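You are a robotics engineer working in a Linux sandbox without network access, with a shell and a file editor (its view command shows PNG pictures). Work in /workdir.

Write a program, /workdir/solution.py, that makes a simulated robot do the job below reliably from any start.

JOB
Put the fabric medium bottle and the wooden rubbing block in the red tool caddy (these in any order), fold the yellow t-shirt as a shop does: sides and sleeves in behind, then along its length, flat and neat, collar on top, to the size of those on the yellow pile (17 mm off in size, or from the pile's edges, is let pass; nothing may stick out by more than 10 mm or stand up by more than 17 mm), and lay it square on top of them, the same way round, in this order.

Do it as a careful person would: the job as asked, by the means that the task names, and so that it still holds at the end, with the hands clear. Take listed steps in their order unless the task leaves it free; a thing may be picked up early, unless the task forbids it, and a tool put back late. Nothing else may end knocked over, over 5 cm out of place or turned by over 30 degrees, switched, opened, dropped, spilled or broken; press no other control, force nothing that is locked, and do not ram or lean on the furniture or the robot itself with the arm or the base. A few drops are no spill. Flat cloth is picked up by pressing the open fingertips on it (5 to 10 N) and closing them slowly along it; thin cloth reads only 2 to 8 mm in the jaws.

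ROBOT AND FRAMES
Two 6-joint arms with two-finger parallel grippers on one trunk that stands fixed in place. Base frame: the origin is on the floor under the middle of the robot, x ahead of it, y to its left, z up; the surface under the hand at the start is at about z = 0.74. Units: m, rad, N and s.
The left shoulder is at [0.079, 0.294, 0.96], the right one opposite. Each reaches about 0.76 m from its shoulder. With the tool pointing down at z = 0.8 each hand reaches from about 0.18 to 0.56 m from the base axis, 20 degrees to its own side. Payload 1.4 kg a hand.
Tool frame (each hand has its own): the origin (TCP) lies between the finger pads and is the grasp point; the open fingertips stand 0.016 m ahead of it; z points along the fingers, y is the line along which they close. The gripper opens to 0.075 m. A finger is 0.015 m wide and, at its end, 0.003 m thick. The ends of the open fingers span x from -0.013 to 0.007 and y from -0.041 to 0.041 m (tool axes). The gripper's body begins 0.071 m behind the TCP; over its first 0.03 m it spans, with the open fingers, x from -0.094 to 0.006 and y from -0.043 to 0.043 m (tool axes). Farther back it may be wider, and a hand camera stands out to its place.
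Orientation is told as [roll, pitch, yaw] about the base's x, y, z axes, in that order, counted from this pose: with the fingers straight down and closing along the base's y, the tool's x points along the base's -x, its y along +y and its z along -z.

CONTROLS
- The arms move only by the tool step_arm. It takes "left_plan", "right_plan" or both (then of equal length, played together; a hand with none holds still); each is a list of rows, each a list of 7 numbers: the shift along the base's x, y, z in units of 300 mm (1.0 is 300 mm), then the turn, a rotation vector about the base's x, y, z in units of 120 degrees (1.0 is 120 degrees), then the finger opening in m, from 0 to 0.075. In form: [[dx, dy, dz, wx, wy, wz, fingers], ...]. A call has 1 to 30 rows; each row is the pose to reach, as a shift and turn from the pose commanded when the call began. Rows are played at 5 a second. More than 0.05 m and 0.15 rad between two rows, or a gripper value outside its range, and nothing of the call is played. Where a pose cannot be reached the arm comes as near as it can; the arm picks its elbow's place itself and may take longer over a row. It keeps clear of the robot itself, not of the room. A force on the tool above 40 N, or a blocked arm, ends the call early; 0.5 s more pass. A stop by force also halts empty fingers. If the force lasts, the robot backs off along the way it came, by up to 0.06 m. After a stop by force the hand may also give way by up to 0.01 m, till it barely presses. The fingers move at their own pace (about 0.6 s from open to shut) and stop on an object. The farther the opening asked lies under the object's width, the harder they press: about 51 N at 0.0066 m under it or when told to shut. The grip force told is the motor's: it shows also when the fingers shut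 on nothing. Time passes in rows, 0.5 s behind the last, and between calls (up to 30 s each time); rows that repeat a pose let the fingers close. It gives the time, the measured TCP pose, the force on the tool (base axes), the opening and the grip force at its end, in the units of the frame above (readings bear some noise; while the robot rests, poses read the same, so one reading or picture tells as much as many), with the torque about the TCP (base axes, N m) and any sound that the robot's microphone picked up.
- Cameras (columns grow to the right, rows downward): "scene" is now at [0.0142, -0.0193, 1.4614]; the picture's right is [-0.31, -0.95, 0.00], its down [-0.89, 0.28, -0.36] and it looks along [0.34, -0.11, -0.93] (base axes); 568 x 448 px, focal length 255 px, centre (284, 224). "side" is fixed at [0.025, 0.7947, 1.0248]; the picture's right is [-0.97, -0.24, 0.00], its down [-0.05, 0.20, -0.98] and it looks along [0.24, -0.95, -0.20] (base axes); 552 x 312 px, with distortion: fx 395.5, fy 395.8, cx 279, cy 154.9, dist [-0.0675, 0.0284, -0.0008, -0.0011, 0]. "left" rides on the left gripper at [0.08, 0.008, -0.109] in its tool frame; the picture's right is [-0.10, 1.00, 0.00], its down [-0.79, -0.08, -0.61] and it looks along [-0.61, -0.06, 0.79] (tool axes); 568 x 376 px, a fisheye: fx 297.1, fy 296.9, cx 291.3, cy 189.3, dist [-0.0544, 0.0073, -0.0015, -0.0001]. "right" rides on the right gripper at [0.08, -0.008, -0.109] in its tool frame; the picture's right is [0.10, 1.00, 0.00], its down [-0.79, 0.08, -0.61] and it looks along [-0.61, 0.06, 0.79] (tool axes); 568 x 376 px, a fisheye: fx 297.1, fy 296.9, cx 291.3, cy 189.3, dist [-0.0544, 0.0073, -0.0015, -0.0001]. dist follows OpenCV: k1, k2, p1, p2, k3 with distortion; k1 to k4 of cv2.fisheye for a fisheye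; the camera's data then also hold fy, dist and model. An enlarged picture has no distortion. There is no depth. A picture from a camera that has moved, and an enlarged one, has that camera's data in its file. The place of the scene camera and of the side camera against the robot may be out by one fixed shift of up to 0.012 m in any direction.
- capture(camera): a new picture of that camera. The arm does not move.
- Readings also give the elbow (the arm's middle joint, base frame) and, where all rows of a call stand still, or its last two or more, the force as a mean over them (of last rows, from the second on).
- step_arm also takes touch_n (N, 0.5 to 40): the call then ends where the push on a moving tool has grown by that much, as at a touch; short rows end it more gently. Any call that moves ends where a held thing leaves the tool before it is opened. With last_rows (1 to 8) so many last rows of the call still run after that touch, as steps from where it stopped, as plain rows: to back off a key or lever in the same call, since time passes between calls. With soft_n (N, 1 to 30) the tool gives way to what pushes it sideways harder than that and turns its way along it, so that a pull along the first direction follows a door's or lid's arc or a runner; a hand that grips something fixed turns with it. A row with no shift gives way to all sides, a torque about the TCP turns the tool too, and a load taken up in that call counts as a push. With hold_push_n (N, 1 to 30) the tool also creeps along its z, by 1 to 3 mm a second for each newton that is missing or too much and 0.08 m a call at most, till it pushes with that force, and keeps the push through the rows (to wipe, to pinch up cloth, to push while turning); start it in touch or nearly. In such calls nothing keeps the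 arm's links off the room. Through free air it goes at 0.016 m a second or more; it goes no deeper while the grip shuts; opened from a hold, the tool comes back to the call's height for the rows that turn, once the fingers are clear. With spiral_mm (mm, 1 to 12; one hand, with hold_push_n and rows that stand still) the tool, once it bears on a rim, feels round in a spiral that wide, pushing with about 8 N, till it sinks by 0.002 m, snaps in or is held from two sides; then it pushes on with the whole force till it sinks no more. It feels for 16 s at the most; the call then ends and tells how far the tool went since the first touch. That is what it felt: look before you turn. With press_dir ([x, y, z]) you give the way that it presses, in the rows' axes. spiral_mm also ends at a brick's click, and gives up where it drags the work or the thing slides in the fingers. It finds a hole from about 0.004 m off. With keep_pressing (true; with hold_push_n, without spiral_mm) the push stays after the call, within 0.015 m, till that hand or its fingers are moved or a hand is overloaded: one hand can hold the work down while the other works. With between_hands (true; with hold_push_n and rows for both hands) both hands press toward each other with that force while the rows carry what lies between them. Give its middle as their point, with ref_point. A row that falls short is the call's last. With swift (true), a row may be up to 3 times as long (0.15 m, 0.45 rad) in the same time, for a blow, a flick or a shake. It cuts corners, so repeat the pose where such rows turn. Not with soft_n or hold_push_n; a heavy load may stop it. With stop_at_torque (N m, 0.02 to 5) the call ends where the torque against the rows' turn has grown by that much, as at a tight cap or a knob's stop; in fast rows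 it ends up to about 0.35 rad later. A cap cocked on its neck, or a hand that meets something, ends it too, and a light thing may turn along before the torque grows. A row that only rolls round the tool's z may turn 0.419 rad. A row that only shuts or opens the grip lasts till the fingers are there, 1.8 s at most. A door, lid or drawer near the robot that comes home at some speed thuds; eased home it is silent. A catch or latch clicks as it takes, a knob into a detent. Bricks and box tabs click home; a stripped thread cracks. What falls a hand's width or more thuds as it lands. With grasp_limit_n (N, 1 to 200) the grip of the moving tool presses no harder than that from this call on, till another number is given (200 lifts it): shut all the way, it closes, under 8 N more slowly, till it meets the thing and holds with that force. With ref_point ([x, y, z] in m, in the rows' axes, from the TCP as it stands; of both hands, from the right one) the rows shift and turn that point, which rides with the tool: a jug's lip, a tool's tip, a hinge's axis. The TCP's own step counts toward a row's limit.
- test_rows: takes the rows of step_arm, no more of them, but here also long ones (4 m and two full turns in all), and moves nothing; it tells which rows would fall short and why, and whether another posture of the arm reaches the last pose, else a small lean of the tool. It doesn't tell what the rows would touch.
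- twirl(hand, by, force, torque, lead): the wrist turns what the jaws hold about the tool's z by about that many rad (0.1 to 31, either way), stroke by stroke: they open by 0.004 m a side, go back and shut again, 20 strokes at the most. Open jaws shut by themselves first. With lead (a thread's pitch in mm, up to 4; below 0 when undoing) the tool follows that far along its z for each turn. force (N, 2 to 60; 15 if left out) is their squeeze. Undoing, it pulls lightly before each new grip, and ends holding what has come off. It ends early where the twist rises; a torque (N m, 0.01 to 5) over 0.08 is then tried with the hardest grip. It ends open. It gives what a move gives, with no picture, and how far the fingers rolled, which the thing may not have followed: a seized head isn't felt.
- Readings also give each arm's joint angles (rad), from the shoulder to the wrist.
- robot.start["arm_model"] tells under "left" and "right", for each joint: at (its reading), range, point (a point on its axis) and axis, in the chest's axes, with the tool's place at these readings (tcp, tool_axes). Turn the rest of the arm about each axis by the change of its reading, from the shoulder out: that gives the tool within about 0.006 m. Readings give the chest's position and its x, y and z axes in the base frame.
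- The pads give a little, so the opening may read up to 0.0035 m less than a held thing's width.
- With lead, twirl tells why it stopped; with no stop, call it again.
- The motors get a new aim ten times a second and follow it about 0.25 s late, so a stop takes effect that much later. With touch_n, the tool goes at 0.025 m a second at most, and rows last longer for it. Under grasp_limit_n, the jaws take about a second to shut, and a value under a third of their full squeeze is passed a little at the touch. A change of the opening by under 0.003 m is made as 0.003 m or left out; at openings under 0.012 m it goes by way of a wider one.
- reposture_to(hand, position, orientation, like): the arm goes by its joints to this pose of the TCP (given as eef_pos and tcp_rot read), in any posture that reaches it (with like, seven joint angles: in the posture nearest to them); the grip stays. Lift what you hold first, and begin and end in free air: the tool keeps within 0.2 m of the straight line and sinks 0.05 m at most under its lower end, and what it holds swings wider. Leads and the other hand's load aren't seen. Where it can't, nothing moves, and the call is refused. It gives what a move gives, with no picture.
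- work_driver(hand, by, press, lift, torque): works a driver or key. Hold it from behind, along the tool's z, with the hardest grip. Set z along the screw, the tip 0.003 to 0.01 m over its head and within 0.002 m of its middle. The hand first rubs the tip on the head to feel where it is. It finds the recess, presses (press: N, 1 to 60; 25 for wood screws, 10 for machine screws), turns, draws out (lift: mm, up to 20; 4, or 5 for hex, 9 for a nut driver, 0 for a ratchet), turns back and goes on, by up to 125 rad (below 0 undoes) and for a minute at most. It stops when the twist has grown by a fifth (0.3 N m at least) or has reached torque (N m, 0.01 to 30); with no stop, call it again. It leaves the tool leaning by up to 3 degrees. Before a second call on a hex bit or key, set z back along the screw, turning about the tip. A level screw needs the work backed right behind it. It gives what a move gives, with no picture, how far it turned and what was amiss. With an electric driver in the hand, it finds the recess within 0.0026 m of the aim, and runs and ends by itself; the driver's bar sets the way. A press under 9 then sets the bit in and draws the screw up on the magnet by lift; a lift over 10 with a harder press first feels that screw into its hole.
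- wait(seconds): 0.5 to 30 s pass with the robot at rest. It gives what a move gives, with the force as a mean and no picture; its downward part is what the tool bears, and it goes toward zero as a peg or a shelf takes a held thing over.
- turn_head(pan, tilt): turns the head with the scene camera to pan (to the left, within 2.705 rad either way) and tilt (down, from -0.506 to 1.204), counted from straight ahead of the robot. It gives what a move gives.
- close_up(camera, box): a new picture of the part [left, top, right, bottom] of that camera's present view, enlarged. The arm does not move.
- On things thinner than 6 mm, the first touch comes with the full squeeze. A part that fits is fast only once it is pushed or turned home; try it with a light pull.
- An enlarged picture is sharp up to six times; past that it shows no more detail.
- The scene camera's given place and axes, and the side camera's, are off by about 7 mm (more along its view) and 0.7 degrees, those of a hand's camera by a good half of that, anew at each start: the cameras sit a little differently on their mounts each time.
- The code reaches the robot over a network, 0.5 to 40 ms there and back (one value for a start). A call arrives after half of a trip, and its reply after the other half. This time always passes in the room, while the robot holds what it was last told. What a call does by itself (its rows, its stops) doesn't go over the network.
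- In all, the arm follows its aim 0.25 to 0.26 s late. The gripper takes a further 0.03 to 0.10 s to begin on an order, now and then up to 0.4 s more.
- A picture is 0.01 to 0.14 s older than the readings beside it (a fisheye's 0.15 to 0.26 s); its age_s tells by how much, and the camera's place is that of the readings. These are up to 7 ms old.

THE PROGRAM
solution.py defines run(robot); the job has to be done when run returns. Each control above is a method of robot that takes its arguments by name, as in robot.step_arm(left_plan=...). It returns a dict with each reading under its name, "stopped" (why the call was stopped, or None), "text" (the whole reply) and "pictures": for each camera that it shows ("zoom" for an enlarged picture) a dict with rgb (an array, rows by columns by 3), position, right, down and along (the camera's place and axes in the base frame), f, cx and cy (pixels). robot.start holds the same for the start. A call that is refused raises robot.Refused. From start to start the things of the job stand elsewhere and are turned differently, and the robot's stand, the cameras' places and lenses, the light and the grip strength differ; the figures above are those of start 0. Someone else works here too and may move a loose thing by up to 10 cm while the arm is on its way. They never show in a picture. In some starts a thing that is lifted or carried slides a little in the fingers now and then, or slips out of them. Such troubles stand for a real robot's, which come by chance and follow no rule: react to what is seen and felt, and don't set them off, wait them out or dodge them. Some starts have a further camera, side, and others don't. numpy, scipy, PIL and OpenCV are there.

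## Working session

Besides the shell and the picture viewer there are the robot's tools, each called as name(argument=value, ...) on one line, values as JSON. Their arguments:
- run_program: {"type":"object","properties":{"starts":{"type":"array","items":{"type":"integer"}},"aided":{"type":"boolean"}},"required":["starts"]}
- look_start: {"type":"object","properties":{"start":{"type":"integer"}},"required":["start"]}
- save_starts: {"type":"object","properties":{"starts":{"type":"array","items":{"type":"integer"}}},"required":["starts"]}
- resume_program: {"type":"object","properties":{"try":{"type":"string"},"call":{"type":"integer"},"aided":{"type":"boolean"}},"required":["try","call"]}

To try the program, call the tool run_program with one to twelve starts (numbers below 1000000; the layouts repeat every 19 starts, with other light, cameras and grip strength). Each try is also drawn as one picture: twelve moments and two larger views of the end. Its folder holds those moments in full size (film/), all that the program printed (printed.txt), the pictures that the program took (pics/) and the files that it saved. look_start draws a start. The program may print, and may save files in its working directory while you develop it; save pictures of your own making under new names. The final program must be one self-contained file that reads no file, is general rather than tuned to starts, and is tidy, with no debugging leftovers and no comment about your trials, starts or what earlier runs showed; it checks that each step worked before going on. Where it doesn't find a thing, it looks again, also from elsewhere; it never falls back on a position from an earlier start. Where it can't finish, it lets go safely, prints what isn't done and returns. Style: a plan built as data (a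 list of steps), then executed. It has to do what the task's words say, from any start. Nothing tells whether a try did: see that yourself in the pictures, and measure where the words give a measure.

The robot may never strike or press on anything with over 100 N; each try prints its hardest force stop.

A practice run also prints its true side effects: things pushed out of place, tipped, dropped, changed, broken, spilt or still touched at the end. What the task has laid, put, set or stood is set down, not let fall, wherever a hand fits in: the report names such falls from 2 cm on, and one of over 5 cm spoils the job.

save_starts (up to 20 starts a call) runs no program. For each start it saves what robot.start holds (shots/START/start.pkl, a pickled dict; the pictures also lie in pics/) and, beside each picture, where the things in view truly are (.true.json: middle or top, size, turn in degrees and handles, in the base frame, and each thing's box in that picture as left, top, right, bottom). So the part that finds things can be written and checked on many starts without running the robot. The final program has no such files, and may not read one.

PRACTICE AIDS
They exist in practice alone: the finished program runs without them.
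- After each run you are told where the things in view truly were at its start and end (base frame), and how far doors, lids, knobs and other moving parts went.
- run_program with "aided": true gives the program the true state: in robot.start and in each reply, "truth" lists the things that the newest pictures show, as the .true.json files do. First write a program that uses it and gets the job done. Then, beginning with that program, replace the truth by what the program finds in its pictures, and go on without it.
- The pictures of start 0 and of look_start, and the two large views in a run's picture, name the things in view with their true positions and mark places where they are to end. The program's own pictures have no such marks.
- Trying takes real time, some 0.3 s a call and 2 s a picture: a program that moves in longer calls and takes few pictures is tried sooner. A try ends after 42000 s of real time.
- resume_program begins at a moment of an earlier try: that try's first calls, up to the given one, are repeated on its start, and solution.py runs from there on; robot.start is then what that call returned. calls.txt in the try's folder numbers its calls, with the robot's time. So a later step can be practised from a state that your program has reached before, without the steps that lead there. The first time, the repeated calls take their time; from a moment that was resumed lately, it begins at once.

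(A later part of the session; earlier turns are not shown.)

```bash
cd /workdir; cat src/d_arms.py
```

```text
# ---------------------------------------------------------------- arms

SHOULDERS = {"left": np.array([0.06, 0.3, 0.96]), "right": np.array([0.06, -0.3, 0.96])}
OTHER = {"left": "right", "right": "left"}
UPPER_ARM, FOREARM, CRANK = 0.264, np.hypot(0.245, 0.06), np.arctan2(0.06, 0.245)
JOINT_LOWS = np.array([-1.536, 0.035, -1.536, 0.035, -2.059]) + 0.05
JOINT_HIGHS = np.array([2.059, 3.054, 1.536, 3.107, 2.059]) - 0.05
LEAST_SLACK = 0.022
FINGERS_DOWN = np.diag([-1.0, 1.0, -1.0])
TCP_TO_TIP = np.array([-0.003, 0.0, 0.016])
# What sticks out of a hand, in tool axes from the fingertips: the wrist, the camera, the racks and
# the heels of the fingers; and the room that each needs from things.
HAND_PARTS = np.array([(-0.041, 0, -0.1823), (0.083, 0, -0.125), (-0.04, 0.08, -0.10), (-0.04, -0.08, -0.10),
                       (-0.091, 0.043, -0.087), (-0.091, -0.043, -0.087)])
PART_ROOM = np.array([0.05, 0.028, 0.02, 0.02, 0.008, 0.008])
# The room that the upper arm, the forearm and the hand's parts need from the other arm.
ARM_ROOM = np.array([0.085] * 4 + [0.065] + [0.075] * 5 + [0.05] + [0.075, 0.025, 0.02, 0.02, 0.02, 0.02])
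# Boxes as (least corner, greatest corner).
FIXED_OBSTACLES = {"table": ((-1, -2, 0), (2, 2, TABLE_Z + 0.008)), "platform": ((-1, -0.46, 0), (0.16, 0.46, 0.9))}
ROW_SHIFT, ROW_TURN = 0.045, 0.14
DOWNWARD = {"press_dir": [0, 0, -1]}


def lean_changes(most_yaw, most_roll):
    """Changes of (yaw, pitch, roll), the least disturbing first."""
    changes = np.stack(np.meshgrid(np.arange(-most_yaw, most_yaw + 1, 6), np.arange(-60, 61, 2),
                                   np.arange(-most_roll, most_roll + 1, 3)), -1).reshape(-1, 3)
    return changes[np.argsort(np.square(changes * [1.5, 1, 1]).sum(1), kind="stable")]


ANY_CHANGES, PINCH_CHANGES, PUSH_CHANGES = lean_changes(12, 63), lean_changes(18, 3), lean_changes(0, 12)


def attitude(lean):
    """Tool axes for (yaw, pitch, roll). Pitch swings the fingertips ahead, roll swings them to the left."""
    yaw, pitch, roll = np.moveaxis(np.asarray(lean, float), -1, 0)
    return Rotation.from_euler("ZXY", np.stack([yaw, roll, -pitch], -1), degrees=True).as_matrix() @ FINGERS_DOWN


@dataclass(frozen=True)
class Pose:
    """Where the fingertips are, how the hand leans and how far it is open."""
    tip: np.ndarray
    lean: np.ndarray
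    opening: float

    @property
    def tcp(self):
        return self.tip - attitude(self.lean) @ TCP_TO_TIP

    def shifted(self, shift):
        return replace(self, tip=self.tip + shift)

    def opened(self, opening):
        return replace(self, opening=opening)

    def towards(self, other, part):
        return Pose(self.tip + part * (other.tip - self.tip),
                    np.add(self.lean, part * np.subtract(other.lean, self.lean)), other.opening)

    def row_to(self, other):
        turn = Rotation.from_matrix(attitude(other.lean) @ attitude(self.lean).T).as_rotvec()
        return [*(other.tcp - self.tcp) / 0.3, *turn / np.radians(120), other.opening]


PARKED = {"left": Pose(np.array([0.38, 0.42, 1.12]), (15, 60, 0), 0.045),
          "right": Pose(np.array([0.42, -0.42, 1.28]), (-15, 80, 0), 0.045)}


def arm_shape(hand, tip, axes):
    """For each set of tool axes: points along the arm, and how much more it could stretch (0 past a joint's end)."""
    parts = tip + HAND_PARTS @ axes.transpose(0, 2, 1)
    wrist = parts[:, 0] - SHOULDERS[hand]
    azimuth = np.arctan2(wrist[:, 1], wrist[:, 0])
    turned = Rotation.from_euler("z", -azimuth[:, None]).as_matrix() @ axes @ FINGERS_DOWN
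    pitch = np.arctan2(turned[:, 0, 2], turned[:, 2, 2])
    # Places in the arm's plane are complex numbers: up + outward * 1j.
    far = wrist[:, 2] + 1j * (np.hypot(wrist[:, 0], wrist[:, 1]) - 0.02) + 0.074 * np.exp(1j * pitch)
    bend = np.arccos(np.clip((abs(far) ** 2 - UPPER_ARM ** 2 - FOREARM ** 2) / (2 * UPPER_ARM * FOREARM), -1, 1))
    shoulder = np.angle(far) - np.angle(UPPER_ARM + FOREARM * np.exp(1j * bend))
    joints = np.stack([shoulder, bend + CRANK, pitch + np.pi - shoulder - bend - CRANK,
                       np.arccos(np.clip(turned[:, 1, 2], -1, 1)), np.arctan2(turned[:, 1, 0], turned[:, 1, 1])], 1)
    chain = np.hstack([np.outer(np.exp(1j * shoulder), np.linspace(0.05, UPPER_ARM, 5)),
                       far[:, None] - np.outer(np.exp(1j * (shoulder + bend + CRANK)), np.linspace(0.245, 0, 6))])
    outward, azimuth = chain.imag + 0.02, azimuth[:, None]
    links = SHOULDERS[hand] + np.stack([outward * np.cos(azimuth), outward * np.sin(azimuth), chain.real], -1)
    within = ((joints > JOINT_LOWS) & (joints < JOINT_HIGHS)).all(1)
    return np.concatenate([links, parts], 1), (UPPER_ARM + FOREARM - abs(far)) * within


def spaced(at, ends, pace):
    """Evenly spaced rows ({hand: pose}) from one row to another."""
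    need = max(max(np.linalg.norm(end.tip - at[hand].tip) / pace,
                   np.linalg.norm(np.radians(np.subtract(end.lean, at[hand].lean))) / ROW_TURN)
               for hand, end in ends.items())
    count = max(1, int(np.ceil(need - 1e-6)))
    return [{hand: at[hand].towards(end, k / count) for hand, end in ends.items()} for k in range(1, count + 1)]


class Arms:
    """Moves the hands. Poses are as the scene camera sees them; `offset` is that less what a hand reads."""

    def __init__(self, robot):
        self.robot = robot
        self.reading = robot.start
        self.obstacles = dict(FIXED_OBSTACLES)
        self.offset = {hand: np.zeros(3) for hand in HANDS}
        self.aim = {hand: self.measured(hand) for hand in HANDS}

    def width(self, hand):
        return self.reading[hand + "_width"]

    def measured(self, hand):
        turn = Rotation.from_euler("xyz", self.reading[hand + "_tcp_rot"])
        yaw, roll, pitch = turn.as_euler("ZXY", degrees=True)
        tip = self.reading[hand + "_eef_pos"] + turn.apply(FINGERS_DOWN @ TCP_TO_TIP) + self.offset[hand]
        return Pose(tip, np.array([yaw, -pitch, roll]), min(self.width(hand), 0.075))

    def set_offset(self, hand, offset):
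        self.aim[hand] = self.aim[hand].shifted(offset - self.offset[hand])
        self.offset[hand] = offset

    def allows(self, hand, tip, leans, other=None, margin=0.005, slack=LEAST_SLACK):
        """For each lean, whether the hand can be at tip with it, clear of things and of the other hand's pose."""
        points, spare = arm_shape(hand, tip - self.offset[hand], attitude(np.atleast_2d(leans)))
        free = spare > slack
        parts = points[:, -len(HAND_PARTS):] + self.offset[hand]
        for low, high in self.obstacles.values():
            free &= (np.linalg.norm(parts - np.clip(parts, low, high), axis=2) > PART_ROOM).all(1)
        if other is not None:
            others = arm_shape(OTHER[hand], other.tip - self.offset[OTHER[hand]], attitude([other.lean]))[0][0]
            gaps = np.linalg.norm(points[free][:, :, None] - others, axis=3) - ARM_ROOM - ARM_ROOM[:, None]
            free[free] = (gaps > margin).all((1, 2))
        return free

    def posture(self, hand, pose, changes=ANY_CHANGES, **limits):
        """The pose, leaning as little otherwise as the arm needs; None if no lean will do."""
        for some in np.split(changes, [1, 100, 500, 1500, 3000, 6000]):
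            if len(some):
                free = self.allows(hand, pose.tip, pose.lean + some, **limits)
                if free.any():
                    return replace(pose, lean=pose.lean + some[free.argmax()])
        return None

    def move(self, ways, pace=ROW_SHIFT):
        """Takes each hand through its list of poses, leaning as it has to. Returns whether they got through."""
        for margin in (0.005, 0.02, 0.035):
            rows = self._route(ways, pace, margin)
            samples = [rows[k] for k in np.linspace(0, len(rows) - 1, min(len(rows), 30)).round().astype(int)]
            if self.robot.test_rows(**self._plans(samples))["every row is in reach"]:
                return self.play(rows)
        raise Trouble("an arm finds no clear way")

    def _route(self, ways, pace, margin):
        """The rows along the ways. Where both hands move, the left one makes room for the right one."""
        rows, at = [], self.aim
        for leg in zip(*ways.values()):
            ends = dict(zip(ways, leg))
            for row in spaced(at, ends, pace):
                for hand in sorted(row, reverse=True):
                    other = None if hand == "right" and "left" in row else {**self.aim, **row}[OTHER[hand]]
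                    row[hand] = (self.posture(hand, row[hand], other=other, margin=margin)
                                 or self.posture(hand, row[hand], other=other, margin=-0.01, slack=0.008) or row[hand])
                rows.append(row)
            at = ends
        return rows

    def _plans(self, rows):
        return {hand + "_plan": [self.aim[hand].row_to(row[hand]) for row in rows] for hand in rows[0]}

    def play(self, rows, pace=ROW_SHIFT, **options):
        """Plays rows ({hand: pose}) as they are. Returns whether they ran to their end."""
        rows = [row for at, ends in zip([self.aim] + rows, rows) for row in spaced(at, ends, pace)]
        for part in np.array_split(np.array(rows), -(-len(rows) // 30)):
            self.reading = self.robot.step_arm(**self._plans(part), **options)
            ended = self.reading["stopped"] is None and "out of reach" not in self.reading["text"]
            for hand, pose in part[-1].items():
                self.aim[hand] = pose if ended else self._stopped_aim(hand, pose)
                if "hold_push_n" in options:
                    sink = self.measured(hand).tip[2] - 0.006 - self.aim[hand].tip[2]
                    self.aim[hand] = self.aim[hand].shifted(sink * UP)
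            if not ended:
                return False
        return True

    def _stopped_aim(self, hand, goal):
        here = self.measured(hand)
        if "row's line" not in self.reading["text"]:
            return here.opened(goal.opening)
        way = goal.tip - self.aim[hand].tip
        return self.aim[hand].towards(goal, (here.tip - self.aim[hand].tip) @ way / max(way @ way, 1e-12))

    def settle(self, goals, keep=np.eye(3)):
        """Takes up most of the lag of the soft joints. `keep` projects out directions that must not be forced."""
        misses = {hand: keep @ (goal.tip - self.measured(hand).tip) for hand, goal in goals.items()}
        row = {hand: self.aim[hand].shifted(np.clip(0.7 * miss, -0.012, 0.012))
               for hand, miss in misses.items() if np.linalg.norm(miss) > 0.0035}
        if row:
            self.play([row])

    def grip(self, hands, opening, **options):
        return self.play([{hand: self.aim[hand].opened(opening) for hand in hands}], **options)

    def touch_down(self, hands, force):
        """Lets the hands creep down, from up to 4 cm, until they press with the force."""
        return self.play([{hand: self.aim[hand] for hand in hands}] * 11, hold_push_n=force, **DOWNWARD)

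    def park(self, hands=HANDS, rise=0.05):
        self.move({hand: [self.aim[hand].shifted(rise * UP), PARKED[hand]] for hand in hands})
```

```bash
cd /workdir; cat src/e_job.py src/g_run.py
```

```text
# ---------------------------------------------------------------- the job

class Job:
    """The robot, and what is known of the table."""

    def __init__(self, robot):
        self.robot = robot
        self.arms = Arms(robot)
        self.overview = None
        self.scene_error = np.zeros(6)
        self.table_edge = None
        self.shirt = None
        self.pile = None
        self.pile_top = None
        self.pile_home = None
        self.caddy = None
        self.things = {}

    def scene_view(self, picture):
        view = View(picture)
        return view.moved(self.scene_error, view.position)

    def look_round(self):
        self.overview = self.scene_view(self.robot.capture(camera="scene")["pictures"]["scene"])
        return self.overview

    def look(self, box):
        """An enlarged scene picture of a box on the table."""
        corners = [(x, y, z) for x in box[:2] for y in box[2:] for z in (TABLE_Z, TABLE_Z + 0.1)]
        pixels = np.clip(self.overview.project(corners), 0, self.overview.light.shape[::-1]).astype(int)
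        reply = self.robot.close_up(camera="scene", box=[*pixels.min(0).tolist(), *pixels.max(0).tolist()])
        return self.scene_view(reply["pictures"]["zoom"])

    def sight(self, hand, outline):
        """Learns where a hand truly is from how its camera sees a known outline. Returns the camera's view."""
        view = View(self.robot.capture(camera=hand)["pictures"][hand])
        view.position = view.position + self.arms.offset[hand]
        tip = self.arms.measured(hand).tip
        motion, matched = register(view, outline, tip, [0.008, 0.008, 0.006, 0.04, 0.04, 0.04])
        if matched < 120 or np.linalg.norm(motion[:3]) > 0.035:
            return view
        self.arms.set_offset(hand, self.arms.offset[hand] + motion[:3])
        return view.moved(motion, tip)

    def avoid(self, name, points, top):
        box = box_round(points, 0.0)
        self.arms.obstacles[name] = ((box[0], box[2], 0.0), (box[1], box[3], top))

    def set_pile(self, frame, top):
        self.pile, self.pile_top = frame, top
        self.avoid("pile", frame.at(CORNERS * [FOLDED_LENGTH, FOLDED_WIDTH]), top)


def shirt_box(frame):
    return box_round(frame.place(SHIRT_OUTLINE), 0.03)


def see_print(job, near, z):
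    """Looks for the print on top of the pile, first near a point, then all over the table. Also returns the view."""
    for _ in range(3):
        box = box_round(near, 0.19)
        view = job.look(box)
        for oval in find_prints(view, box, z):
            if not is_shirts_print(job, oval) and np.linalg.norm(oval.origin - near) < 0.12:
                return oval, view
        ovals = find_prints(job.look(TABLE_AREA), TABLE_AREA, z)
        near = next((oval.at(-PRINT_ON_PILE) for oval in ovals if not is_shirts_print(job, oval)), near)
    raise Trouble("the pile is not in view")


def is_shirts_print(job, oval):
    return job.shirt is not None and np.linalg.norm(oval.origin - job.shirt.at(PRINT_ON_SHIRT)) < 0.1


def see_pile(job, near):
    """The frame of the top shirt of the pile: the origin in its middle, u toward the collar."""
    oval, view = see_print(job, near, PILE_Z)
    guess = oval.shifted(-PRINT_ON_PILE)
    return (fit_outline(view, guess, PILE_OUTLINE) or [guess])[0]


def survey(job):
    """Finds the shirt, the pile and the table's edge, and brings the cameras and the hands to agree."""
    arms = job.arms
    arms.park(rise=0.0)
    for pan, tilt in ((-0.15, 1.0), (-0.3, 1.1), (0.0, 0.9)):
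        job.robot.turn_head(pan=pan, tilt=tilt)
        guess = guess_shirt(job.look_round())
        view = guess and job.look(shirt_box(guess))
        fit = guess and fit_outline(view, guess, SHIRT_OUTLINE, tilt=0.02)
        if fit:
            break
    else:
        raise Trouble("no flat t-shirt in view")
    shirt, job.scene_error = fit
    outline = chart(view.moved(job.scene_error, view.position), shirt_box(shirt), CLOTH_Z)
    arms.move({"left": [Pose(raised(shirt.at((0.1, 0.15)), 0.88), (-30, 0, 0), 0.045)],
               "right": [Pose(raised(shirt.at((0.28, -0.13)), 0.88), (0, 20, 0), 0.045)]})
    for hand in HANDS:
        job.sight(hand, outline)
    common = np.mean(list(arms.offset.values()), 0) * [1, 1, 0]
    job.scene_error[:3] -= common
    job.shirt = Frame(shirt.origin - common[:2], shirt.angle)
    for hand in HANDS:
        arms.set_offset(hand, arms.offset[hand] - common)
    arms.park(rise=0.0)

    view = job.look_round()
    green = view.patches(view.colour("table"), TABLE_AREA, [TABLE_Z], 0.01, cell=0.002)[0]
    job.table_edge = np.percentile(green[:, 0], 0.2)
    arms.obstacles["wall"] = ((-1, -2, 0), (2, green[:, 1].min() - 0.012, 2))
    others = [patch.mean(0) for patch in cloth_patches(view, TABLE_AREA, [PILE_Z], 0.02, cell=0.003)
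              if np.linalg.norm(patch.mean(0) - job.shirt.at(SHIRT_MIDDLE)) > 0.2]
    job.pile_home = see_pile(job, (others or [job.shirt.origin])[0])
    job.set_pile(job.pile_home, PILE_Z)


# ---------------------------------------------------------------- the caddy

@dataclass(frozen=True)
class Thing:
    """Something to be put away. `place` and `set_yaws` are in the caddy's frame."""
    name: str
    find: object
    size: tuple
    height: float
    grip_height: float
    opening: float
    place: tuple
    set_yaws: tuple


BOTTLE = Thing("bottle", find_bottle, (0.04, 0.04), 0.1, 0.052, 0.075, (-0.05, 0.018), (-10, -30, 10))
BLOCK = Thing("block", find_block, (0.07, 0.042), 0.034, 0.026, 0.064, (0.032, -0.003), (12, 24, 36))
CARRY_HEIGHT = 0.06
CADDY_VIEWPOINT = (-0.05, -0.15)


def in_caddy(job, frame):
    return (abs(job.caddy.local(frame.origin)) < CADDY_SIZE / 2 - 0.015).all()


def look_for(job, thing):
    """Looks for a thing and the caddy, first where they are kept, then all over the table."""
    middle = job.shirt.at(SHIRT_MIDDLE)
    for box in ((job.table_edge - 0.01, middle[0] + 0.17, middle[1] + 0.08, middle[1] + 0.52),
                (job.table_edge - 0.01, middle[0] + 0.35, middle[1] - 0.3, middle[1] + 0.6)):
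        view = job.look(box)
        job.caddy = find_caddy(view, box) or job.caddy
        job.things = {other: other.find(view, box) for other in (BOTTLE, BLOCK)}
        if job.things[thing] and job.caddy:
            job.avoid("caddy", job.caddy.at(CORNERS * CADDY_SIZE), TABLE_Z + CADDY_HEIGHT)
            return job.things[thing]
    return None


def finger_room(job, thing, grip):
    """The least gap between the open fingers, set round `grip`, and whatever stands beside a thing."""
    fingers = grip.at([(0, side * (thing.opening / 2 + 0.003)) for side in (1, -1)])
    others = [(frame, other.size) for other, frame in job.things.items() if frame and other is not thing]
    return min(np.linalg.norm(np.maximum(abs(frame.local(fingers)) - np.divide(size, 2), 0), axis=1).min()
               for frame, size in others + [(job.caddy, CADDY_SIZE)])


def hold_pose(thing, point, floor, lean):
    return Pose(raised(point, TABLE_Z + floor + thing.grip_height) + attitude(lean) @ TCP_TO_TIP, lean, thing.opening)


def grips(job, thing, frame):
    """The left hand's poses for taking a thing and for setting it in the caddy, with one pitch for both."""
    azimuth = heading(frame.origin - SHOULDERS["left"][:2])
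    if thing is BOTTLE:
        yaws = sorted(0.7 * azimuth + np.array(sorted(range(-80, 81, 10), key=abs)),
                      key=lambda yaw: -min(finger_room(job, thing, Frame(frame.origin, yaw)), 0.025))
    else:
        yaws = [(frame.angle - azimuth + 70) % 180 + azimuth - 70]
    for yaw, pitch, set_yaw in itertools.product(yaws, sorted(range(-36, 40, 2), key=abs), thing.set_yaws):
        poses = (hold_pose(thing, frame.origin, 0.0, (yaw, pitch, 0)),
                 hold_pose(thing, job.caddy.at(thing.place), 0.004, (job.caddy.angle + set_yaw, pitch, 0)))
        if all(job.arms.allows("left", pose.tip, pose.lean)[0] for pose in poses):
            return poses
    raise Trouble(f"the {thing.name} is out of reach")


def left_hand_view(job):
    return job.sight("left", job.shirt.place(SHIRT_OUTLINE))


def hover_over(job, thing, frame):
    """Brings the left hand over a thing, following it if it has been moved. Returns where its camera sees it."""
    for _ in range(3):
        take, _ = grips(job, thing, frame)
        job.arms.move({"left": [replace(take, tip=raised(take.tip, max(TABLE_Z + thing.height + 0.03, 0.825)))]})
        seen = thing.find(left_hand_view(job), box_round(frame.origin, 0.15))
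        if seen is None or np.linalg.norm(seen.origin - frame.origin) < 0.025:
            return seen
        frame = seen
    return None


def holds(job, thing):
    return abs(job.arms.width("left") - thing.size[1]) < 0.011


def pick_up(job, thing, take):
    arms = job.arms
    arms.move({"left": [replace(take, tip=raised(take.tip, arms.aim["left"].tip[2])), take.shifted(0.035 * UP)]}, 0.03)
    arms.settle({"left": take.shifted(0.035 * UP)})
    arms.play([{"left": arms.aim["left"].shifted(-0.036 * UP)}], pace=0.01, touch_n=12)
    if arms.measured("left").tip[2] > take.tip[2] + 0.009:
        return False
    arms.grip(["left"], 0.0, grasp_limit_n=35)
    return holds(job, thing) and arms.move({"left": [take.shifted(CARRY_HEIGHT * UP).opened(0.0)]}, 0.03)


def set_in_caddy(job, thing, put):
    """Looks at the caddy from beside it, then lowers what the left hand holds onto its floor."""
    arms = job.arms
    above = put.shifted(CARRY_HEIGHT * UP).opened(0.0)
    if not arms.move({"left": [replace(above, tip=raised(job.caddy.at(CADDY_VIEWPOINT), above.tip[2]))]}, 0.03):
        return
    caddy = find_caddy(left_hand_view(job), box_round(job.caddy.origin, 0.25)) or job.caddy
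    above = above.shifted(raised(caddy.at(thing.place) - job.caddy.at(thing.place), 0.0))
    if not arms.move({"left": [above.shifted(raised(-0.1 * caddy.axes[1], 0.0)), above]}, 0.03):
        return
    for _ in range(2):
        arms.settle({"left": above})
        arms.play([{"left": arms.aim["left"].shifted(-(CARRY_HEIGHT + 0.012) * UP)}], pace=0.008, touch_n=6)
        if arms.measured("left").tip[2] < put.tip[2] + 0.024 or not holds(job, thing):
            return
        inward = caddy.at(np.multiply(thing.place, (0.6, 0))) - caddy.at(thing.place)
        arms.play([{"left": above}, {"left": (above := above.shifted(raised(inward, 0.0)))}], pace=0.03)


def set_down_and_clear(job, hand, thing):
    """Lowers whatever the hand still holds until it is borne, opens the fingers and parks the hand."""
    arms = job.arms
    lowest = TABLE_Z + thing.grip_height - 0.024
    if holds(job, thing) and arms.measured(hand).tip[2] > lowest + 0.036:
        arms.play([{hand: replace(arms.aim[hand], tip=raised(arms.aim[hand].tip, lowest))}], pace=0.008, touch_n=6)
    arms.grip([hand], max(0.056, arms.aim[hand].opening), grasp_limit_n=200)
    arms.park([hand], rise=max(0.88 - arms.aim[hand].tip[2], 0.0))


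def put_in_caddy(job, thing):
    for _ in range(6):
        frame = look_for(job, thing)
        if frame is None:
            continue
        if in_caddy(job, frame):
            job.avoid(thing.name, frame.at(CORNERS * 0.024), TABLE_Z + thing.height + 0.004)
            return
        frame = hover_over(job, thing, frame)
        if frame:
            take, put = grips(job, thing, frame)
            if pick_up(job, thing, take):
                set_in_caddy(job, thing, put)
        set_down_and_clear(job, "left", thing)
    raise Trouble(f"the {thing.name} is not in the caddy")

# ---------------------------------------------------------------- the plan

PLAN = [
    ("look over the table", survey),
    ("put the bottle in the caddy", put_in_caddy, BOTTLE),
    ("put the block in the caddy", put_in_caddy, BLOCK),
    ("take the shirt by the hem", take_hem),
    ("take the shirt by the shoulder", take_shoulder),
    ("fold the sides and sleeves in behind", fold_sides),
    ("draw the pile within reach of both hands", fetch_pile),
    ("fold the shirt along its length and lay it on the pile", fold_onto_pile),
    ("slide the pile back to its place", return_pile),
]


def run(robot):
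    job = Job(robot)
    for number, (name, action, *arguments) in enumerate(PLAN):
        try:
            action(job, *arguments)
        except (Trouble, robot.Refused) as trouble:
            print(f"Stopped: {trouble}. Not done: " + "; ".join(step[0] for step in PLAN[number:]) + ".")
            return
    print("Done.")
```

```bash
cd /workdir; cat src/f_fold.py
```

```text
# ---------------------------------------------------------------- cloth

PINCH_OPENING, PINCH_PUSH = 0.045, 5
BOTH_PLIES, ONE_PLY = 0.0023, 0.0013
RIDGE = 0.018
LEVEL = np.diag([1.0, 1.0, 0.0])


def touching_height(pose):
    """How high the fingertips' middle is when their lowest corner is on the cloth."""
    return CLOTH_Z + np.abs(np.sin(np.radians(pose.lean[1:]))) @ [0.01, pose.opening / 2]


def pinch_pose(job, hand, point, yaw, pitch, **limits):
    pose = Pose(raised(point, CLOTH_Z + 0.005), np.array([yaw, pitch, 0]), PINCH_OPENING)
    return job.arms.posture(hand, pose, PINCH_CHANGES, **limits)


def pinch(job, places, outline, least=BOTH_PLIES):
    """Presses the open fingertips on the cloth and closes them along it.

    places gives each hand's (point, yaw, pitch); outline is cloth for the hands' cameras to go by.
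    """
    arms = job.arms

    def poses(height, widening):
        found = {hand: pinch_pose(job, hand, *place) or pinch_pose(job, hand, *place, slack=0.012)
                 for hand, place in places.items()}
        if None in found.values():
            raise Trouble("the shirt is out of reach")
        return {hand: pose.shifted(height * UP).opened(pose.opening + widening) for hand, pose in found.items()}

    for attempt in range(4):
        arms.move({hand: [pose] for hand, pose in poses(0.055, 0.005 * attempt).items()})
        for hand in places:
            job.sight(hand, outline)
        low = poses(0.02, 0.005 * attempt)
        arms.play([low], pace=0.02)
        arms.settle(low, keep=LEVEL)
        arms.touch_down(places, PINCH_PUSH)
        for hand, pose in low.items():
            error = touching_height(pose) - arms.measured(hand).tip[2]
            arms.set_offset(hand, arms.offset[hand] + np.clip(error, -0.02, 0.02) * UP)
        arms.grip(places, 0.0, hold_push_n=PINCH_PUSH, **DOWNWARD)
        places = {hand: place for hand, place in places.items()
                  if not (least if attempt < 2 else ONE_PLY) <= arms.width(hand) < 0.016}
        if not places:
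            return
        arms.play([{hand: arms.aim[hand].shifted(0.01 * UP).opened(low[hand].opening) for hand in places}])
    raise Trouble("the fingers get no hold on the shirt")


def carry_cloth(job, ways, pace):
    if not job.arms.move(ways, pace):
        raise Trouble("an arm was stopped while it carried the shirt")
    if min(map(job.arms.width, ways)) < 0.001:
        raise Trouble("the shirt slipped out of the fingers")


def let_go(job, outward):
    """Opens the fingers so that they wipe the pinched ridge outward, and takes the hands away."""
    arms, outward = job.arms, raised(outward, 0.0)
    arms.play([{hand: arms.aim[hand].shifted(0.008 * outward).opened(0.024) for hand in HANDS}])
    arms.move({hand: [arms.aim[hand].shifted(0.012 * outward + 0.03 * UP),
                      arms.aim[hand].shifted(0.012 * outward + 0.09 * UP), PARKED[hand]] for hand in HANDS})


# ---------------------------------------------------------------- the sides

HEM_POINT, SHOULDER_POINT = np.array([0.02, 0.092]), np.array([0.392, 0.092])
NEAREST_HEM, STRIP_ANGLE, STRIP_Y = 0.24, -5.0, 0.02
TAUT = 0.012
# The way of the held line as (distance to the right of where it ends, height): hanging free, down to
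# the right so that the right side lies face down, and back over it so that the left side goes under.
ZIGZAG = [(0.0, 0.355)] * 4 + [(0.06, 0.312), (0.211, 0.16), (0.178, 0.16), (0.068, 0.052), (RIDGE, 0.012)]


def locate_shirt(job, guess, outline):
    for _ in range(2):
        view = job.look(shirt_box(guess))
        fit = fit_outline(view, guess, outline)
        if fit:
            return fit[0], chart(view, shirt_box(fit[0]), CLOTH_Z)
        guess = guess_shirt(job.look_round()) or guess
    raise Trouble("the shirt does not lie flat where it can be seen")


def take_hem(job):
    """Pinches the left fold line at the hem, and draws the shirt in till the right hand reaches its other end."""
    arms = job.arms
    shirt, outline = locate_shirt(job, job.shirt, SHIRT_OUTLINE)
    pinch(job, {"left": (shirt.at(HEM_POINT), shirt.angle, 0)}, outline)
    draw = (HEM_POINT - SHIRT_MIDDLE) / np.linalg.norm(HEM_POINT - SHIRT_MIDDLE)
    for pull in np.arange(0, 0.16, 0.005):
        job.shirt = shirt.shifted(pull * draw)
        right = pinch_pose(job, "right", job.shirt.at(SHOULDER_POINT), shirt.angle, 25, slack=0.035)
        if job.shirt.origin[0] < 0.212 or (right and right.lean[1] < 34):
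            break
    hem = arms.measured("left").tip + raised(job.shirt.origin - shirt.origin, 0.008)
    left = Pose(hem, np.array([*arms.aim["left"].lean[:2], -10]), 0.0)
    right = pinch_pose(job, "right", job.shirt.at(SHOULDER_POINT), shirt.angle, 25)
    carry_cloth(job, {"left": [arms.posture("left", left, other=right, margin=0.025) or left]}, 0.02)


def take_shoulder(job):
    job.shirt, outline = locate_shirt(job, job.shirt, SHIRT_OUTLINE[SHIRT_OUTLINE[:, 0] > 0.24])
    pinch(job, {"right": (job.shirt.at(SHOULDER_POINT), job.shirt.angle, 25)}, outline)


def fold_sides(job):
    """Lifts the shirt by the held line and lays it down in a zigzag, which puts both sides in behind."""
    arms = job.arms
    y = min(STRIP_Y, arms.obstacles["caddy"][0][1] - 0.015)
    crease = Frame(np.array([np.clip(job.table_edge, NEAREST_HEM, NEAREST_HEM + 0.015), y]), STRIP_ANGLE)
    held = {hand: arms.measured(hand) for hand in HANDS}
    line = held["right"].tip - held["left"].tip
    ways = {}
    for hand, u in (("left", -TAUT / 2), ("right", np.linalg.norm(line) + TAUT / 2)):
        lean = np.array([arms.aim[hand].lean[0] + crease.angle - heading(line), arms.aim[hand].lean[1], 0])
        ways[hand] = [replace(arms.aim[hand], tip=held[hand].tip + 0.04 * UP)]
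        ways[hand] += [Pose(raised(crease.at((HEM_POINT[0] + u, -aside)), CLOTH_Z + height), lean, 0.0)
                       for aside, height in ZIGZAG]
    carry_cloth(job, ways, pace=0.025)
    across = raised(crease.axes[1], 0.0)
    arms.settle({hand: way[-1] for hand, way in ways.items()}, keep=np.outer(across, across))
    let_go(job, crease.axes[1])
    job.shirt = crease.shifted((0, -FOLDED_WIDTH / 2))


def shirt_points(job):
    """The points that the partly folded shirt covers, and its edges in space."""
    box = box_round(job.shirt.at(SHIRT_MIDDLE + CORNERS * [0.45, FOLDED_WIDTH]), 0.06)
    for _ in range(2):
        view = job.look(box)
        patches = cloth_patches(view, box, [CLOTH_Z + 0.004], 0.04)
        if patches:
            points = min(patches, key=lambda patch: np.linalg.norm(patch.mean(0) - job.shirt.at(SHIRT_MIDDLE)))
            edges = chart(view, box, CLOTH_Z + 0.004)
            return points, edges[cKDTree(points[::7]).query(edges[:, :2])[0] < 0.01]
        box = TABLE_AREA
    raise Trouble("the shirt is not in view")


def side_line(frame, points, side):
    """A frame along the left (1) or right (-1) edge of the shirt, and how far the edge strays from it."""
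    u, v = frame.local(points).T
    stations = np.arange(0.06, 0.39, 0.01)
    edge = np.array([side * np.max(side * v[abs(u - station) < 0.002], initial=-1.0) for station in stations])
    slope, offset = np.polyfit(stations, edge, 1)
    stray = np.abs(edge - offset - slope * stations).max()
    return Frame(frame.at((0, offset)), frame.angle + np.degrees(np.arctan(slope))), stray


def measure_strip(job):
    """The frame of the side-folded shirt (origin at the collar's tips), its width and its edges."""
    points, outline = shirt_points(job)
    left, right = (side_line(job.shirt, points, side)[0] for side in (1, -1))
    job.shirt = Frame((left.origin + right.origin) / 2, (left.angle + right.angle) / 2)
    width = np.linalg.norm(left.at(SHIRT_MIDDLE) - right.at(SHIRT_MIDDLE))
    u, v = job.shirt.local(points).T
    collar = np.mean([u[(side * v > 0) & (side * v < 0.07)].max() for side in (1, -1)])
    return job.shirt.shifted((collar, 0)), width, outline


# ---------------------------------------------------------------- the pile

# How the right hand may be held to push the pile from its left (1) or right (-1) side, as (yaw, pitch).
PUSH_LEANS = {1: [(90, -12), (-90, 44)], -1: [(-90, 0)]}


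def stroke(job, goal, side, lean, along):
    """The right hand's poses, as far as it reaches, for pushing the pile to goal from one side."""
    pile, poses = job.pile, []
    way = pile.local(goal.origin)
    contact = (along - 0.055 * np.clip(way[0] / max(abs(way[1]), 0.01), -0.5, 0.5), side * FOLDED_WIDTH / 2)
    frames = [pile.shifted((0, side * 0.024))] + [
        Frame(pile.at(part * way), pile.angle + part * (goal.angle - pile.angle))
        for part in np.linspace(0, 1, 2 + int(abs(way[1]) / 0.015))]
    for frame in frames:
        job.set_pile(frame if poses else pile, job.pile_top)
        pose = Pose(raised(frame.at(contact), TABLE_Z + 0.012), np.array([frame.angle + lean[0], lean[1], 0]), 0.075)
        pose = job.arms.posture("right", pose, PUSH_CHANGES if side < 0 else PUSH_CHANGES[:9], slack=0.016)
        if pose is None:
            break
        poses.append(pose)
    return poses


def push_pile(job, goal, side, along=0.0):
    """Slides the pile toward goal with two fingertips against its foot. Returns whether the hand could."""
    arms, pile = job.arms, job.pile
    strokes = []
    for lean in PUSH_LEANS[side]:
        job.set_pile(pile, job.pile_top)
        poses = stroke(job, goal, side, lean, along)
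        strokes.append((len(poses), poses, job.pile))
    _, poses, end = max(strokes, key=lambda each: each[0])
    job.set_pile(pile, job.pile_top)
    if len(poses) < 3:
        return False
    arms.move({"right": [poses[0].shifted(raised((0, 0.03), 0.075))]})
    job.sight("right", pile.place(PILE_OUTLINE)) if side < 0 else None
    arms.move({"right": [poses[0].shifted(0.05 * UP)]}, pace=0.015)
    arms.play([{"right": poses[0].shifted(0.022 * UP)}], pace=0.015)
    arms.touch_down(["right"], 2)
    level = arms.aim["right"].tip[2] - poses[0].tip[2]
    arms.play([{"right": pose.shifted(level * UP)} for pose in poses], hold_push_n=2, **DOWNWARD)
    job.set_pile(end, job.pile_top)
    arms.play([{"right": arms.aim["right"].shifted(raised(0.02 * side * end.axes[1], 0.012))}])
    arms.park(["right"], rise=0.09)
    return True


def fetch_pile(job):
    """Slides the pile up beside the shirt."""
    _, width, _ = measure_strip(job)
    for _ in range(4):
        job.set_pile(see_pile(job, job.pile.origin), PILE_Z)
        goal = Frame(np.array([max(0.37, job.table_edge + 0.085), 0.0]), np.clip(job.pile.angle, 0, 8))
        overlap = job.shirt.local(goal.at(CORNERS * [FOLDED_LENGTH, FOLDED_WIDTH]))[:, 1].max() + width / 2
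        goal = Frame(goal.origin - (0, overlap + 0.035), goal.angle)
        if job.pile.origin[1] > goal.origin[1] - 0.025:
            return
        if not (push_pile(job, goal, -1) or push_pile(job, job.pile.shifted((0, 0.08)), -1, along=-0.028)):
            break
    raise Trouble("the pile does not come within reach of both hands")


def fold_onto_pile(job):
    """Lifts the shirt by its middle, so that it hangs doubled, and lays it on the pile, collar first."""
    arms, pile = job.arms, job.pile
    strip, width, outline = measure_strip(job)
    reach = width / 2 - 0.018

    def over_pile(hand, u, v, height, opening=0.0):
        return Pose(raised(pile.at((u, v)), PILE_Z + height), np.array([pile.angle - 80 * SIDES[hand], 25, 0]), opening)

    at_strip = dict(arms.offset)
    arms.move({hand: [over_pile(hand, -0.085, side * reach, 0.06, 0.045)] for hand, side in SIDES.items()})
    for hand in HANDS:
        job.sight(hand, pile.place(PILE_OUTLINE))
    at_pile = dict(arms.offset)
    for hand in HANDS:
        arms.set_offset(hand, at_strip[hand])

    pinch(job, {hand: (strip.at((-FOLDED_LENGTH - 0.005, side * reach)), strip.angle - 80 * side, 25)
                for hand, side in SIDES.items()}, outline)
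    held = {hand: arms.measured(hand) for hand in HANDS}
    carry_cloth(job, {hand: [replace(arms.aim[hand], tip=held[hand].tip + 0.262 * UP)] for hand in HANDS}, 0.025)
    ways = {}
    for hand, side in SIDES.items():
        arms.set_offset(hand, at_pile[hand])
        u, v = strip.local(held[hand].tip)
        u, v = u + FOLDED_LENGTH / 2 + RIDGE, v + side * 0.003
        start = over_pile(hand, FOLDED_LENGTH / 2 + 0.02, v, 0.225)
        ways[hand] = [start] * 4 + [over_pile(hand, u + 0.04, v, 0.045), over_pile(hand, u, v, 0.022)]
    carry_cloth(job, ways, 0.022)
    along = raised(pile.axes[0], 0.0)
    arms.settle({hand: way[-1] for hand, way in ways.items()}, keep=np.outer(along, along))
    let_go(job, -pile.axes[0])
    job.shirt = None
    job.set_pile(pile, PILE_Z + 0.025)


def return_pile(job):
    """Pushes the pile back to its place, following it by the print of the shirt that now lies on top."""
    home = job.pile_home
    marker, _ = see_print(job, job.pile.origin, job.pile_top)
    slip, twist = marker.local(job.pile.origin), job.pile.angle - marker.angle
    for _ in range(4):
        if home.local(job.pile.origin)[1] < 0.01 or not push_pile(job, home, 1):
            break
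        marker, _ = see_print(job, job.pile.origin, job.pile_top)
        job.set_pile(Frame(marker.at(slip), marker.angle + twist), job.pile_top)
    if np.linalg.norm(home.local(job.pile.origin)) > 0.04:
        raise Trouble("the pile is not back in its place")
```

run_program(starts=[10,18,2,4,9,17], aided=true)

```text
start 10: the program ran to its end; ended at 2 s after 7 calls; force stops 0; side effects: none; picture: runs/016_start10/film.png
truly, at the start (base frame, m): fabric medium bottle middle [0.328, 0.014, 0.79], turned -85.0 degrees; tool caddy top [0.398, 0.195, 0.744], turned -90.0 degrees; wooden rubbing block middle [0.43, 0.013, 0.757], turned -71.0 degrees; yellow t-shirt middle [0.474, -0.19, 0.742], its own corners (two of the hem, then the upper outer ends) [[0.243, -0.023, 0.742], [0.243, -0.356, 0.742], [0.589, -0.442, 0.743], [0.589, 0.062, 0.743]], the middle of its top edge [0.677, -0.19, 0.742], 100% lying open; red tool caddy middle [0.398, 0.195, 0.76], turned -90.0 degrees; folded yellow t-shirt middle [0.368, -0.542, 0.771], turned -95.0 degrees; folded yellow t-shirt middle [0.378, -0.544, 0.75], turned -98.0 degrees
truly, at the end (base frame, m): fabric medium bottle middle [0.328, 0.014, 0.79], turned -85.0 degrees; tool caddy top [0.398, 0.195, 0.744], turned -90.0 degrees; wooden rubbing block middle [0.43, 0.013, 0.757], turned -71.0 degrees; yellow t-shirt middle [0.474, -0.19, 0.742], its own corners (two of the hem, then the upper outer ends) [[0.243, -0.023, 0.742], [0.243, -0.356, 0.742], [0.589, -0.442, 0.743], [0.589, 0.062, 0.743]], the middle of its top edge [0.677, -0.19, 0.742], 100% lying open; red tool caddy middle [0.398, 0.195, 0.76], turned -90.0 degrees; folded yellow t-shirt middle [0.368, -0.542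, 0.771], turned -95.0 degrees; folded yellow t-shirt middle [0.378, -0.544, 0.75], turned -98.0 degrees
FAILED at 0 Trouble('an arm finds no clear way')

start 18: the program ran to its end; ended at 2 s after 7 calls; force stops 0; side effects: none; picture: runs/016_start18/film.png
truly, at the start (base frame, m): fabric medium bottle middle [0.271, 0.187, 0.79], turned -87.0 degrees; tool caddy top [0.348, 0.295, 0.744], turned -90.0 degrees; wooden rubbing block middle [0.315, 0.126, 0.757], turned -94.0 degrees; yellow t-shirt middle [0.424, -0.09, 0.742], its own corners (two of the hem, then the upper outer ends) [[0.193, 0.077, 0.742], [0.193, -0.256, 0.742], [0.539, -0.342, 0.743], [0.539, 0.162, 0.743]], the middle of its top edge [0.627, -0.09, 0.742], 100% lying open; red tool caddy middle [0.348, 0.295, 0.76], turned -90.0 degrees
truly, at the end (base frame, m): fabric medium bottle middle [0.271, 0.187, 0.79], turned -87.0 degrees; tool caddy top [0.348, 0.295, 0.744], turned -90.0 degrees; wooden rubbing block middle [0.315, 0.126, 0.757], turned -94.0 degrees; yellow t-shirt middle [0.424, -0.09, 0.742], its own corners (two of the hem, then the upper outer ends) [[0.193, 0.077, 0.742], [0.193, -0.256, 0.742], [0.539, -0.342, 0.743], [0.539, 0.162, 0.743]], the middle of its top edge [0.627, -0.09, 0.742], 100% lying open; red tool caddy middle [0.348, 0.295, 0.76], turned -90.0 degrees
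FAILED at 0 Trouble('an arm finds no clear way')

start 2: the program ran to its end; ended at 2 s after 7 calls; force stops 0; side effects: none; picture: runs/016_start2/film.png
truly, at the start (base frame, m): fabric medium bottle middle [0.3, -0.044, 0.79], turned -109.0 degrees; tool caddy top [0.448, 0.095, 0.744], turned -90.0 degrees; wooden rubbing block middle [0.458, -0.025, 0.757], turned -112.0 degrees; yellow t-shirt middle [0.524, -0.29, 0.742], its own corners (two of the hem, then the upper outer ends) [[0.293, -0.123, 0.742], [0.293, -0.456, 0.742], [0.639, -0.542, 0.743], [0.639, -0.038, 0.743]], the middle of its top edge [0.727, -0.29, 0.742], 100% lying open; red tool caddy middle [0.448, 0.095, 0.76], turned -90.0 degrees
truly, at the end (base frame, m): fabric medium bottle middle [0.3, -0.044, 0.79], turned -109.0 degrees; tool caddy top [0.448, 0.095, 0.744], turned -90.0 degrees; wooden rubbing block middle [0.458, -0.025, 0.757], turned -112.0 degrees; yellow t-shirt middle [0.524, -0.29, 0.742], its own corners (two of the hem, then the upper outer ends) [[0.293, -0.123, 0.742], [0.293, -0.456, 0.742], [0.639, -0.542, 0.743], [0.639, -0.038, 0.743]], the middle of its top edge [0.727, -0.29, 0.742], 100% lying open; red tool caddy middle [0.448, 0.095, 0.76], turned -90.0 degrees
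FAILED at 0 Trouble('an arm finds no clear way')

start 4: the program ran to its end; ended at 2 s after 7 calls; force stops 0; side effects: none; picture: runs/016_start4/film.png
truly, at the start (base frame, m): fabric medium bottle middle [0.442, 0.109, 0.79], turned -67.0 degrees; tool caddy top [0.498, 0.245, 0.744], turned -90.0 degrees; wooden rubbing block middle [0.563, 0.14, 0.757], turned -83.0 degrees; yellow t-shirt middle [0.574, -0.14, 0.742], its own corners (two of the hem, then the upper outer ends) [[0.343, 0.027, 0.742], [0.343, -0.306, 0.742], [0.689, -0.392, 0.743], [0.689, 0.113, 0.743]], the middle of its top edge [0.777, -0.14, 0.742], 100% lying open; red tool caddy middle [0.498, 0.245, 0.76], turned -90.0 degrees
truly, at the end (base frame, m): fabric medium bottle middle [0.442, 0.109, 0.79], turned -67.0 degrees; tool caddy top [0.498, 0.245, 0.744], turned -90.0 degrees; wooden rubbing block middle [0.563, 0.14, 0.757], turned -83.0 degrees; yellow t-shirt middle [0.574, -0.14, 0.742], its own corners (two of the hem, then the upper outer ends) [[0.343, 0.027, 0.742], [0.343, -0.306, 0.742], [0.689, -0.392, 0.743], [0.689, 0.113, 0.743]], the middle of its top edge [0.777, -0.14, 0.742], 100% lying open; red tool caddy middle [0.498, 0.245, 0.76], turned -90.0 degrees
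FAILED at 0 Trouble('an arm finds no clear way')

start 9: the program ran to its end; ended at 2 s after 7 calls; force stops 0; side effects: none; picture: runs/016_start9/film.png
truly, at the start (base frame, m): fabric medium bottle middle [0.438, 0.046, 0.79], turned -65.0 degrees; tool caddy top [0.498, 0.195, 0.744], turned -90.0 degrees; wooden rubbing block middle [0.526, 0.044, 0.757], turned -95.0 degrees; yellow t-shirt middle [0.574, -0.19, 0.742], its own corners (two of the hem, then the upper outer ends) [[0.343, -0.023, 0.742], [0.343, -0.356, 0.742], [0.689, -0.442, 0.743], [0.689, 0.063, 0.743]], the middle of its top edge [0.777, -0.19, 0.742], 100% lying open; red tool caddy middle [0.498, 0.195, 0.76], turned -90.0 degrees
truly, at the end (base frame, m): fabric medium bottle middle [0.438, 0.046, 0.79], turned -65.0 degrees; tool caddy top [0.498, 0.195, 0.744], turned -90.0 degrees; wooden rubbing block middle [0.526, 0.044, 0.757], turned -95.0 degrees; yellow t-shirt middle [0.574, -0.19, 0.742], its own corners (two of the hem, then the upper outer ends) [[0.343, -0.023, 0.742], [0.343, -0.356, 0.742], [0.689, -0.442, 0.743], [0.689, 0.063, 0.743]], the middle of its top edge [0.777, -0.19, 0.742], 100% lying open; red tool caddy middle [0.498, 0.195, 0.76], turned -90.0 degrees
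FAILED at 0 Trouble('an arm finds no clear way')

start 17: the program ran to its end; ended at 2 s after 7 calls; force stops 0; side effects: none; picture: runs/016_start17/film.png
truly, at the start (base frame, m): fabric medium bottle middle [0.247, -0.006, 0.79], turned -114.0 degrees; tool caddy top [0.348, 0.145, 0.744], turned -90.0 degrees; wooden rubbing block middle [0.443, 0.043, 0.757], turned -90.0 degrees; yellow t-shirt middle [0.424, -0.24, 0.742], its own corners (two of the hem, then the upper outer ends) [[0.193, -0.073, 0.742], [0.193, -0.406, 0.742], [0.539, -0.492, 0.743], [0.539, 0.012, 0.743]], the middle of its top edge [0.627, -0.24, 0.742], 100% lying open; red tool caddy middle [0.348, 0.145, 0.76], turned -90.0 degrees
truly, at the end (base frame, m): fabric medium bottle middle [0.247, -0.006, 0.79], turned -114.0 degrees; tool caddy top [0.348, 0.145, 0.744], turned -90.0 degrees; wooden rubbing block middle [0.443, 0.043, 0.757], turned -90.0 degrees; yellow t-shirt middle [0.424, -0.24, 0.742], its own corners (two of the hem, then the upper outer ends) [[0.193, -0.073, 0.742], [0.193, -0.406, 0.742], [0.539, -0.492, 0.743], [0.539, 0.012, 0.743]], the middle of its top edge [0.627, -0.24, 0.742], 100% lying open; red tool caddy middle [0.348, 0.145, 0.76], turned -90.0 degrees
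FAILED at 0 Trouble('an arm finds no clear way')
```

```bash
cd /workdir; cat runs/016_start10/log.txt | cut -c1-900; cat runs/016_start10/calls.txt | cut -c1-400
```

```text
===== 0 look over the table
#1 t=None rt=1 move<park TEST every row is in reach
#2 t=None rt=1 move<park TEST every row is in reach
#3 t=None rt=2 move<park TEST every row is in reach
FAILED Traceback (most recent call last):
  File "/workdir/dev/harness.py", line 61, in drive
    try: action(job,*args)
         ~~~~~~^^^^^^^^^^^
  File "/workdir/main.py", line 625, in survey
    arms.park(rise=0.0)
    ~~~~~~~~~^^^^^^^^^^
  File "/workdir/main.py", line 539, in park
    self.move({hand: [self.aim[hand].shifted(rise * UP), PARKED[hand]] for hand in hands})
    ~~~~~~~~~^^^^^^^^^^^^^^^^^^^^^^^^^^^^^^^^^^^^^^^^^^^^^^^^^^^^^^^^^^^^^^^^^^^^^^^^^^^^^
  File "/workdir/main.py", line 482, in move
    raise Trouble("an arm finds no clear way")
main.Trouble: an arm finds no clear way

#4 t=1.4 rt=5 grip n=1 L p=[0.2972 0.1628 1.0063] e=[0 0 0] lean=[-1  1  0] F=[-0.1, 0.1, -0.1] w=0.0297 g=0.1
#4 t=1.4 rt=5 grip n=1 R p=[ 0.3621 -0.1654  0.9371] e=[0 0 0] lean=[1 0 1] F=[-0.4, -0.3, -0.9] w=0.0303 g=0.1
#5 t=None rt=5 move<park TEST every row is in reach
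#6 t=None rt=6 move<park TEST every row is in reach
#7 t=None rt=7 move<park TEST every row is in reach
Traceback (most recent call last):
  File "/workdir/dev/harness.py", line 61, in drive
    try: action(job,*args)
         ~~~~~~^^^^^^^^^^^
  File "/workdir/main.py", line 625, in survey
    arms.park(rise=0.0)
    ~~~~~~~~~^^^^^^^^^^
  File "/workdir/main.py", line 539, in park
    self.move({hand: [self.aim[hand].shifted(rise * UP), PARKED[hand]] for hand in hands})
    ~~~~~~~~~^^^^^^^^^^^^^^^^^^^^^^^^^^^^^^^^^^^^^^^^^^^^^^^^^^^^^^^^^^^^^^^^^^^^^^^^^^^^^
  File "/workdir/main.py", line 482, in move
    raise Trouble("an arm finds no clear way")
main.Trouble: an arm finds no clear way

During handling of the above exception, another exception occurred:

Traceback (most recent call last):
  File "/workdir/dev/harness.py", line 65, in drive
    job.arms.grip(M.HANDS,0.03); job.arms.park(); job.look((0.17,0.75,-0.5,0.2)); truth(spy)
                                 ~~~~~~~~~~~~~^^
  File "/workdir/main.py", line 539, in park
    self.move({hand: [self.aim[hand].shifted(rise * UP), PARKED[hand]] for hand in hands})
    ~~~~~~~~~^^^^^^^^^^^^^^^^^^^^^^^^^^^^^^^^^^^^^^^^^^^^^^^^^^^^^^^^^^^^^^^^^^^^^^^^^^^^^
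  File "/workdir/main.py", line 482, in move
    raise Trouble("an arm finds no clear way")
main.Trouble: an arm finds no clear way

1 0.1 s test_rows
2 0.2 s test_rows
3 0.3 s test_rows
4 1.4 s step_arm
5 1.5 s test_rows
6 1.6 s test_rows
7 1.7 s test_rows
```

```bash
cd /workdir; grep -rh "in reach" runs/*/log.txt runs/*/printed.txt 2>/dev/null | cut -c1-400 | sort | uniq -c | sort -rn | head -20; grep -rh "would fall\|falls short\|fall short" runs/*/log.txt runs/*/printed.txt 2>/dev/null | cut -c1-500 | head -5
```

```text
      6 #3 t=None rt=2 move<park TEST every row is in reach
      6 #1 t=None rt=1 move<park TEST every row is in reach
      5 ===== 5 draw the pile within reach of both hands
      5 #2 t=None rt=1 move<park TEST every row is in reach
      4 56 every row is in reach
      4 #5 t=None rt=5 move<park TEST every row is in reach
      3 #7 t=None rt=6 move<park TEST every row is in reach
      3 #6 t=None rt=6 move<park TEST every row is in reach
      3 #6 t=None rt=5 move<park TEST every row is in reach
      2 main.Trouble: the pile does not come within reach of both hands
      2 FAILED at 5 Trouble('the pile does not come within reach of both hands')
      2 52 every row is in reach
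      2 5 every row is in reach
      2 46 every row is in reach
      2 40 every row is in reach
      2 4 every row is in reach
      2 39 every row is in reach
      2 38 every row is in reach
      2 31 every row is in reach
      2 25 every row is in reach
0 left hand would fall short: row 11, 12, 13, 14, 15, 16, 17, 18, 19, 20, 21, 22, 23, 24, 25, 26, 27, 28 (row 11: the arm would meet the other arm; short by 0.004 m and 0.0 rad; no clear posture reaches the last pose from here)
3 left hand would fall short: row 19, 20, 21, 22, 23, 24, 25, 26, 27, 28 (row 19: the arm would meet the other arm; short by 0.006 m and 0.0 rad; no clear posture reaches the last pose from here; it does with the tool turned by [-0.262, -0.017, 0.0] rad about the base axes)
5 left hand would fall short: row 22, 23, 24, 25, 26, 27, 28 (row 22: the arm would meet the other arm; short by 0.007 m and 0.0 rad; another posture of the arm reaches the last pose)
6 left hand would fall short: row 19, 20, 21, 22, 23, 24, 25, 26, 27, 28 (row 19: the arm would meet the other arm; short by 0.009 m and 0.0 rad; no clear posture reaches the last pose from here; it does with the tool turned by [-0.262, 0.017, 0.0] rad about the base axes)
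7 left hand would fall short: row 26, 27, 28 (row 26: the arm would meet the other arm; short by 0.007 m and 0.0 rad; no clear posture reaches the last pose from here; it does with the tool turned by [-0.209, -0.14, 0.07] rad about the base axes)
```

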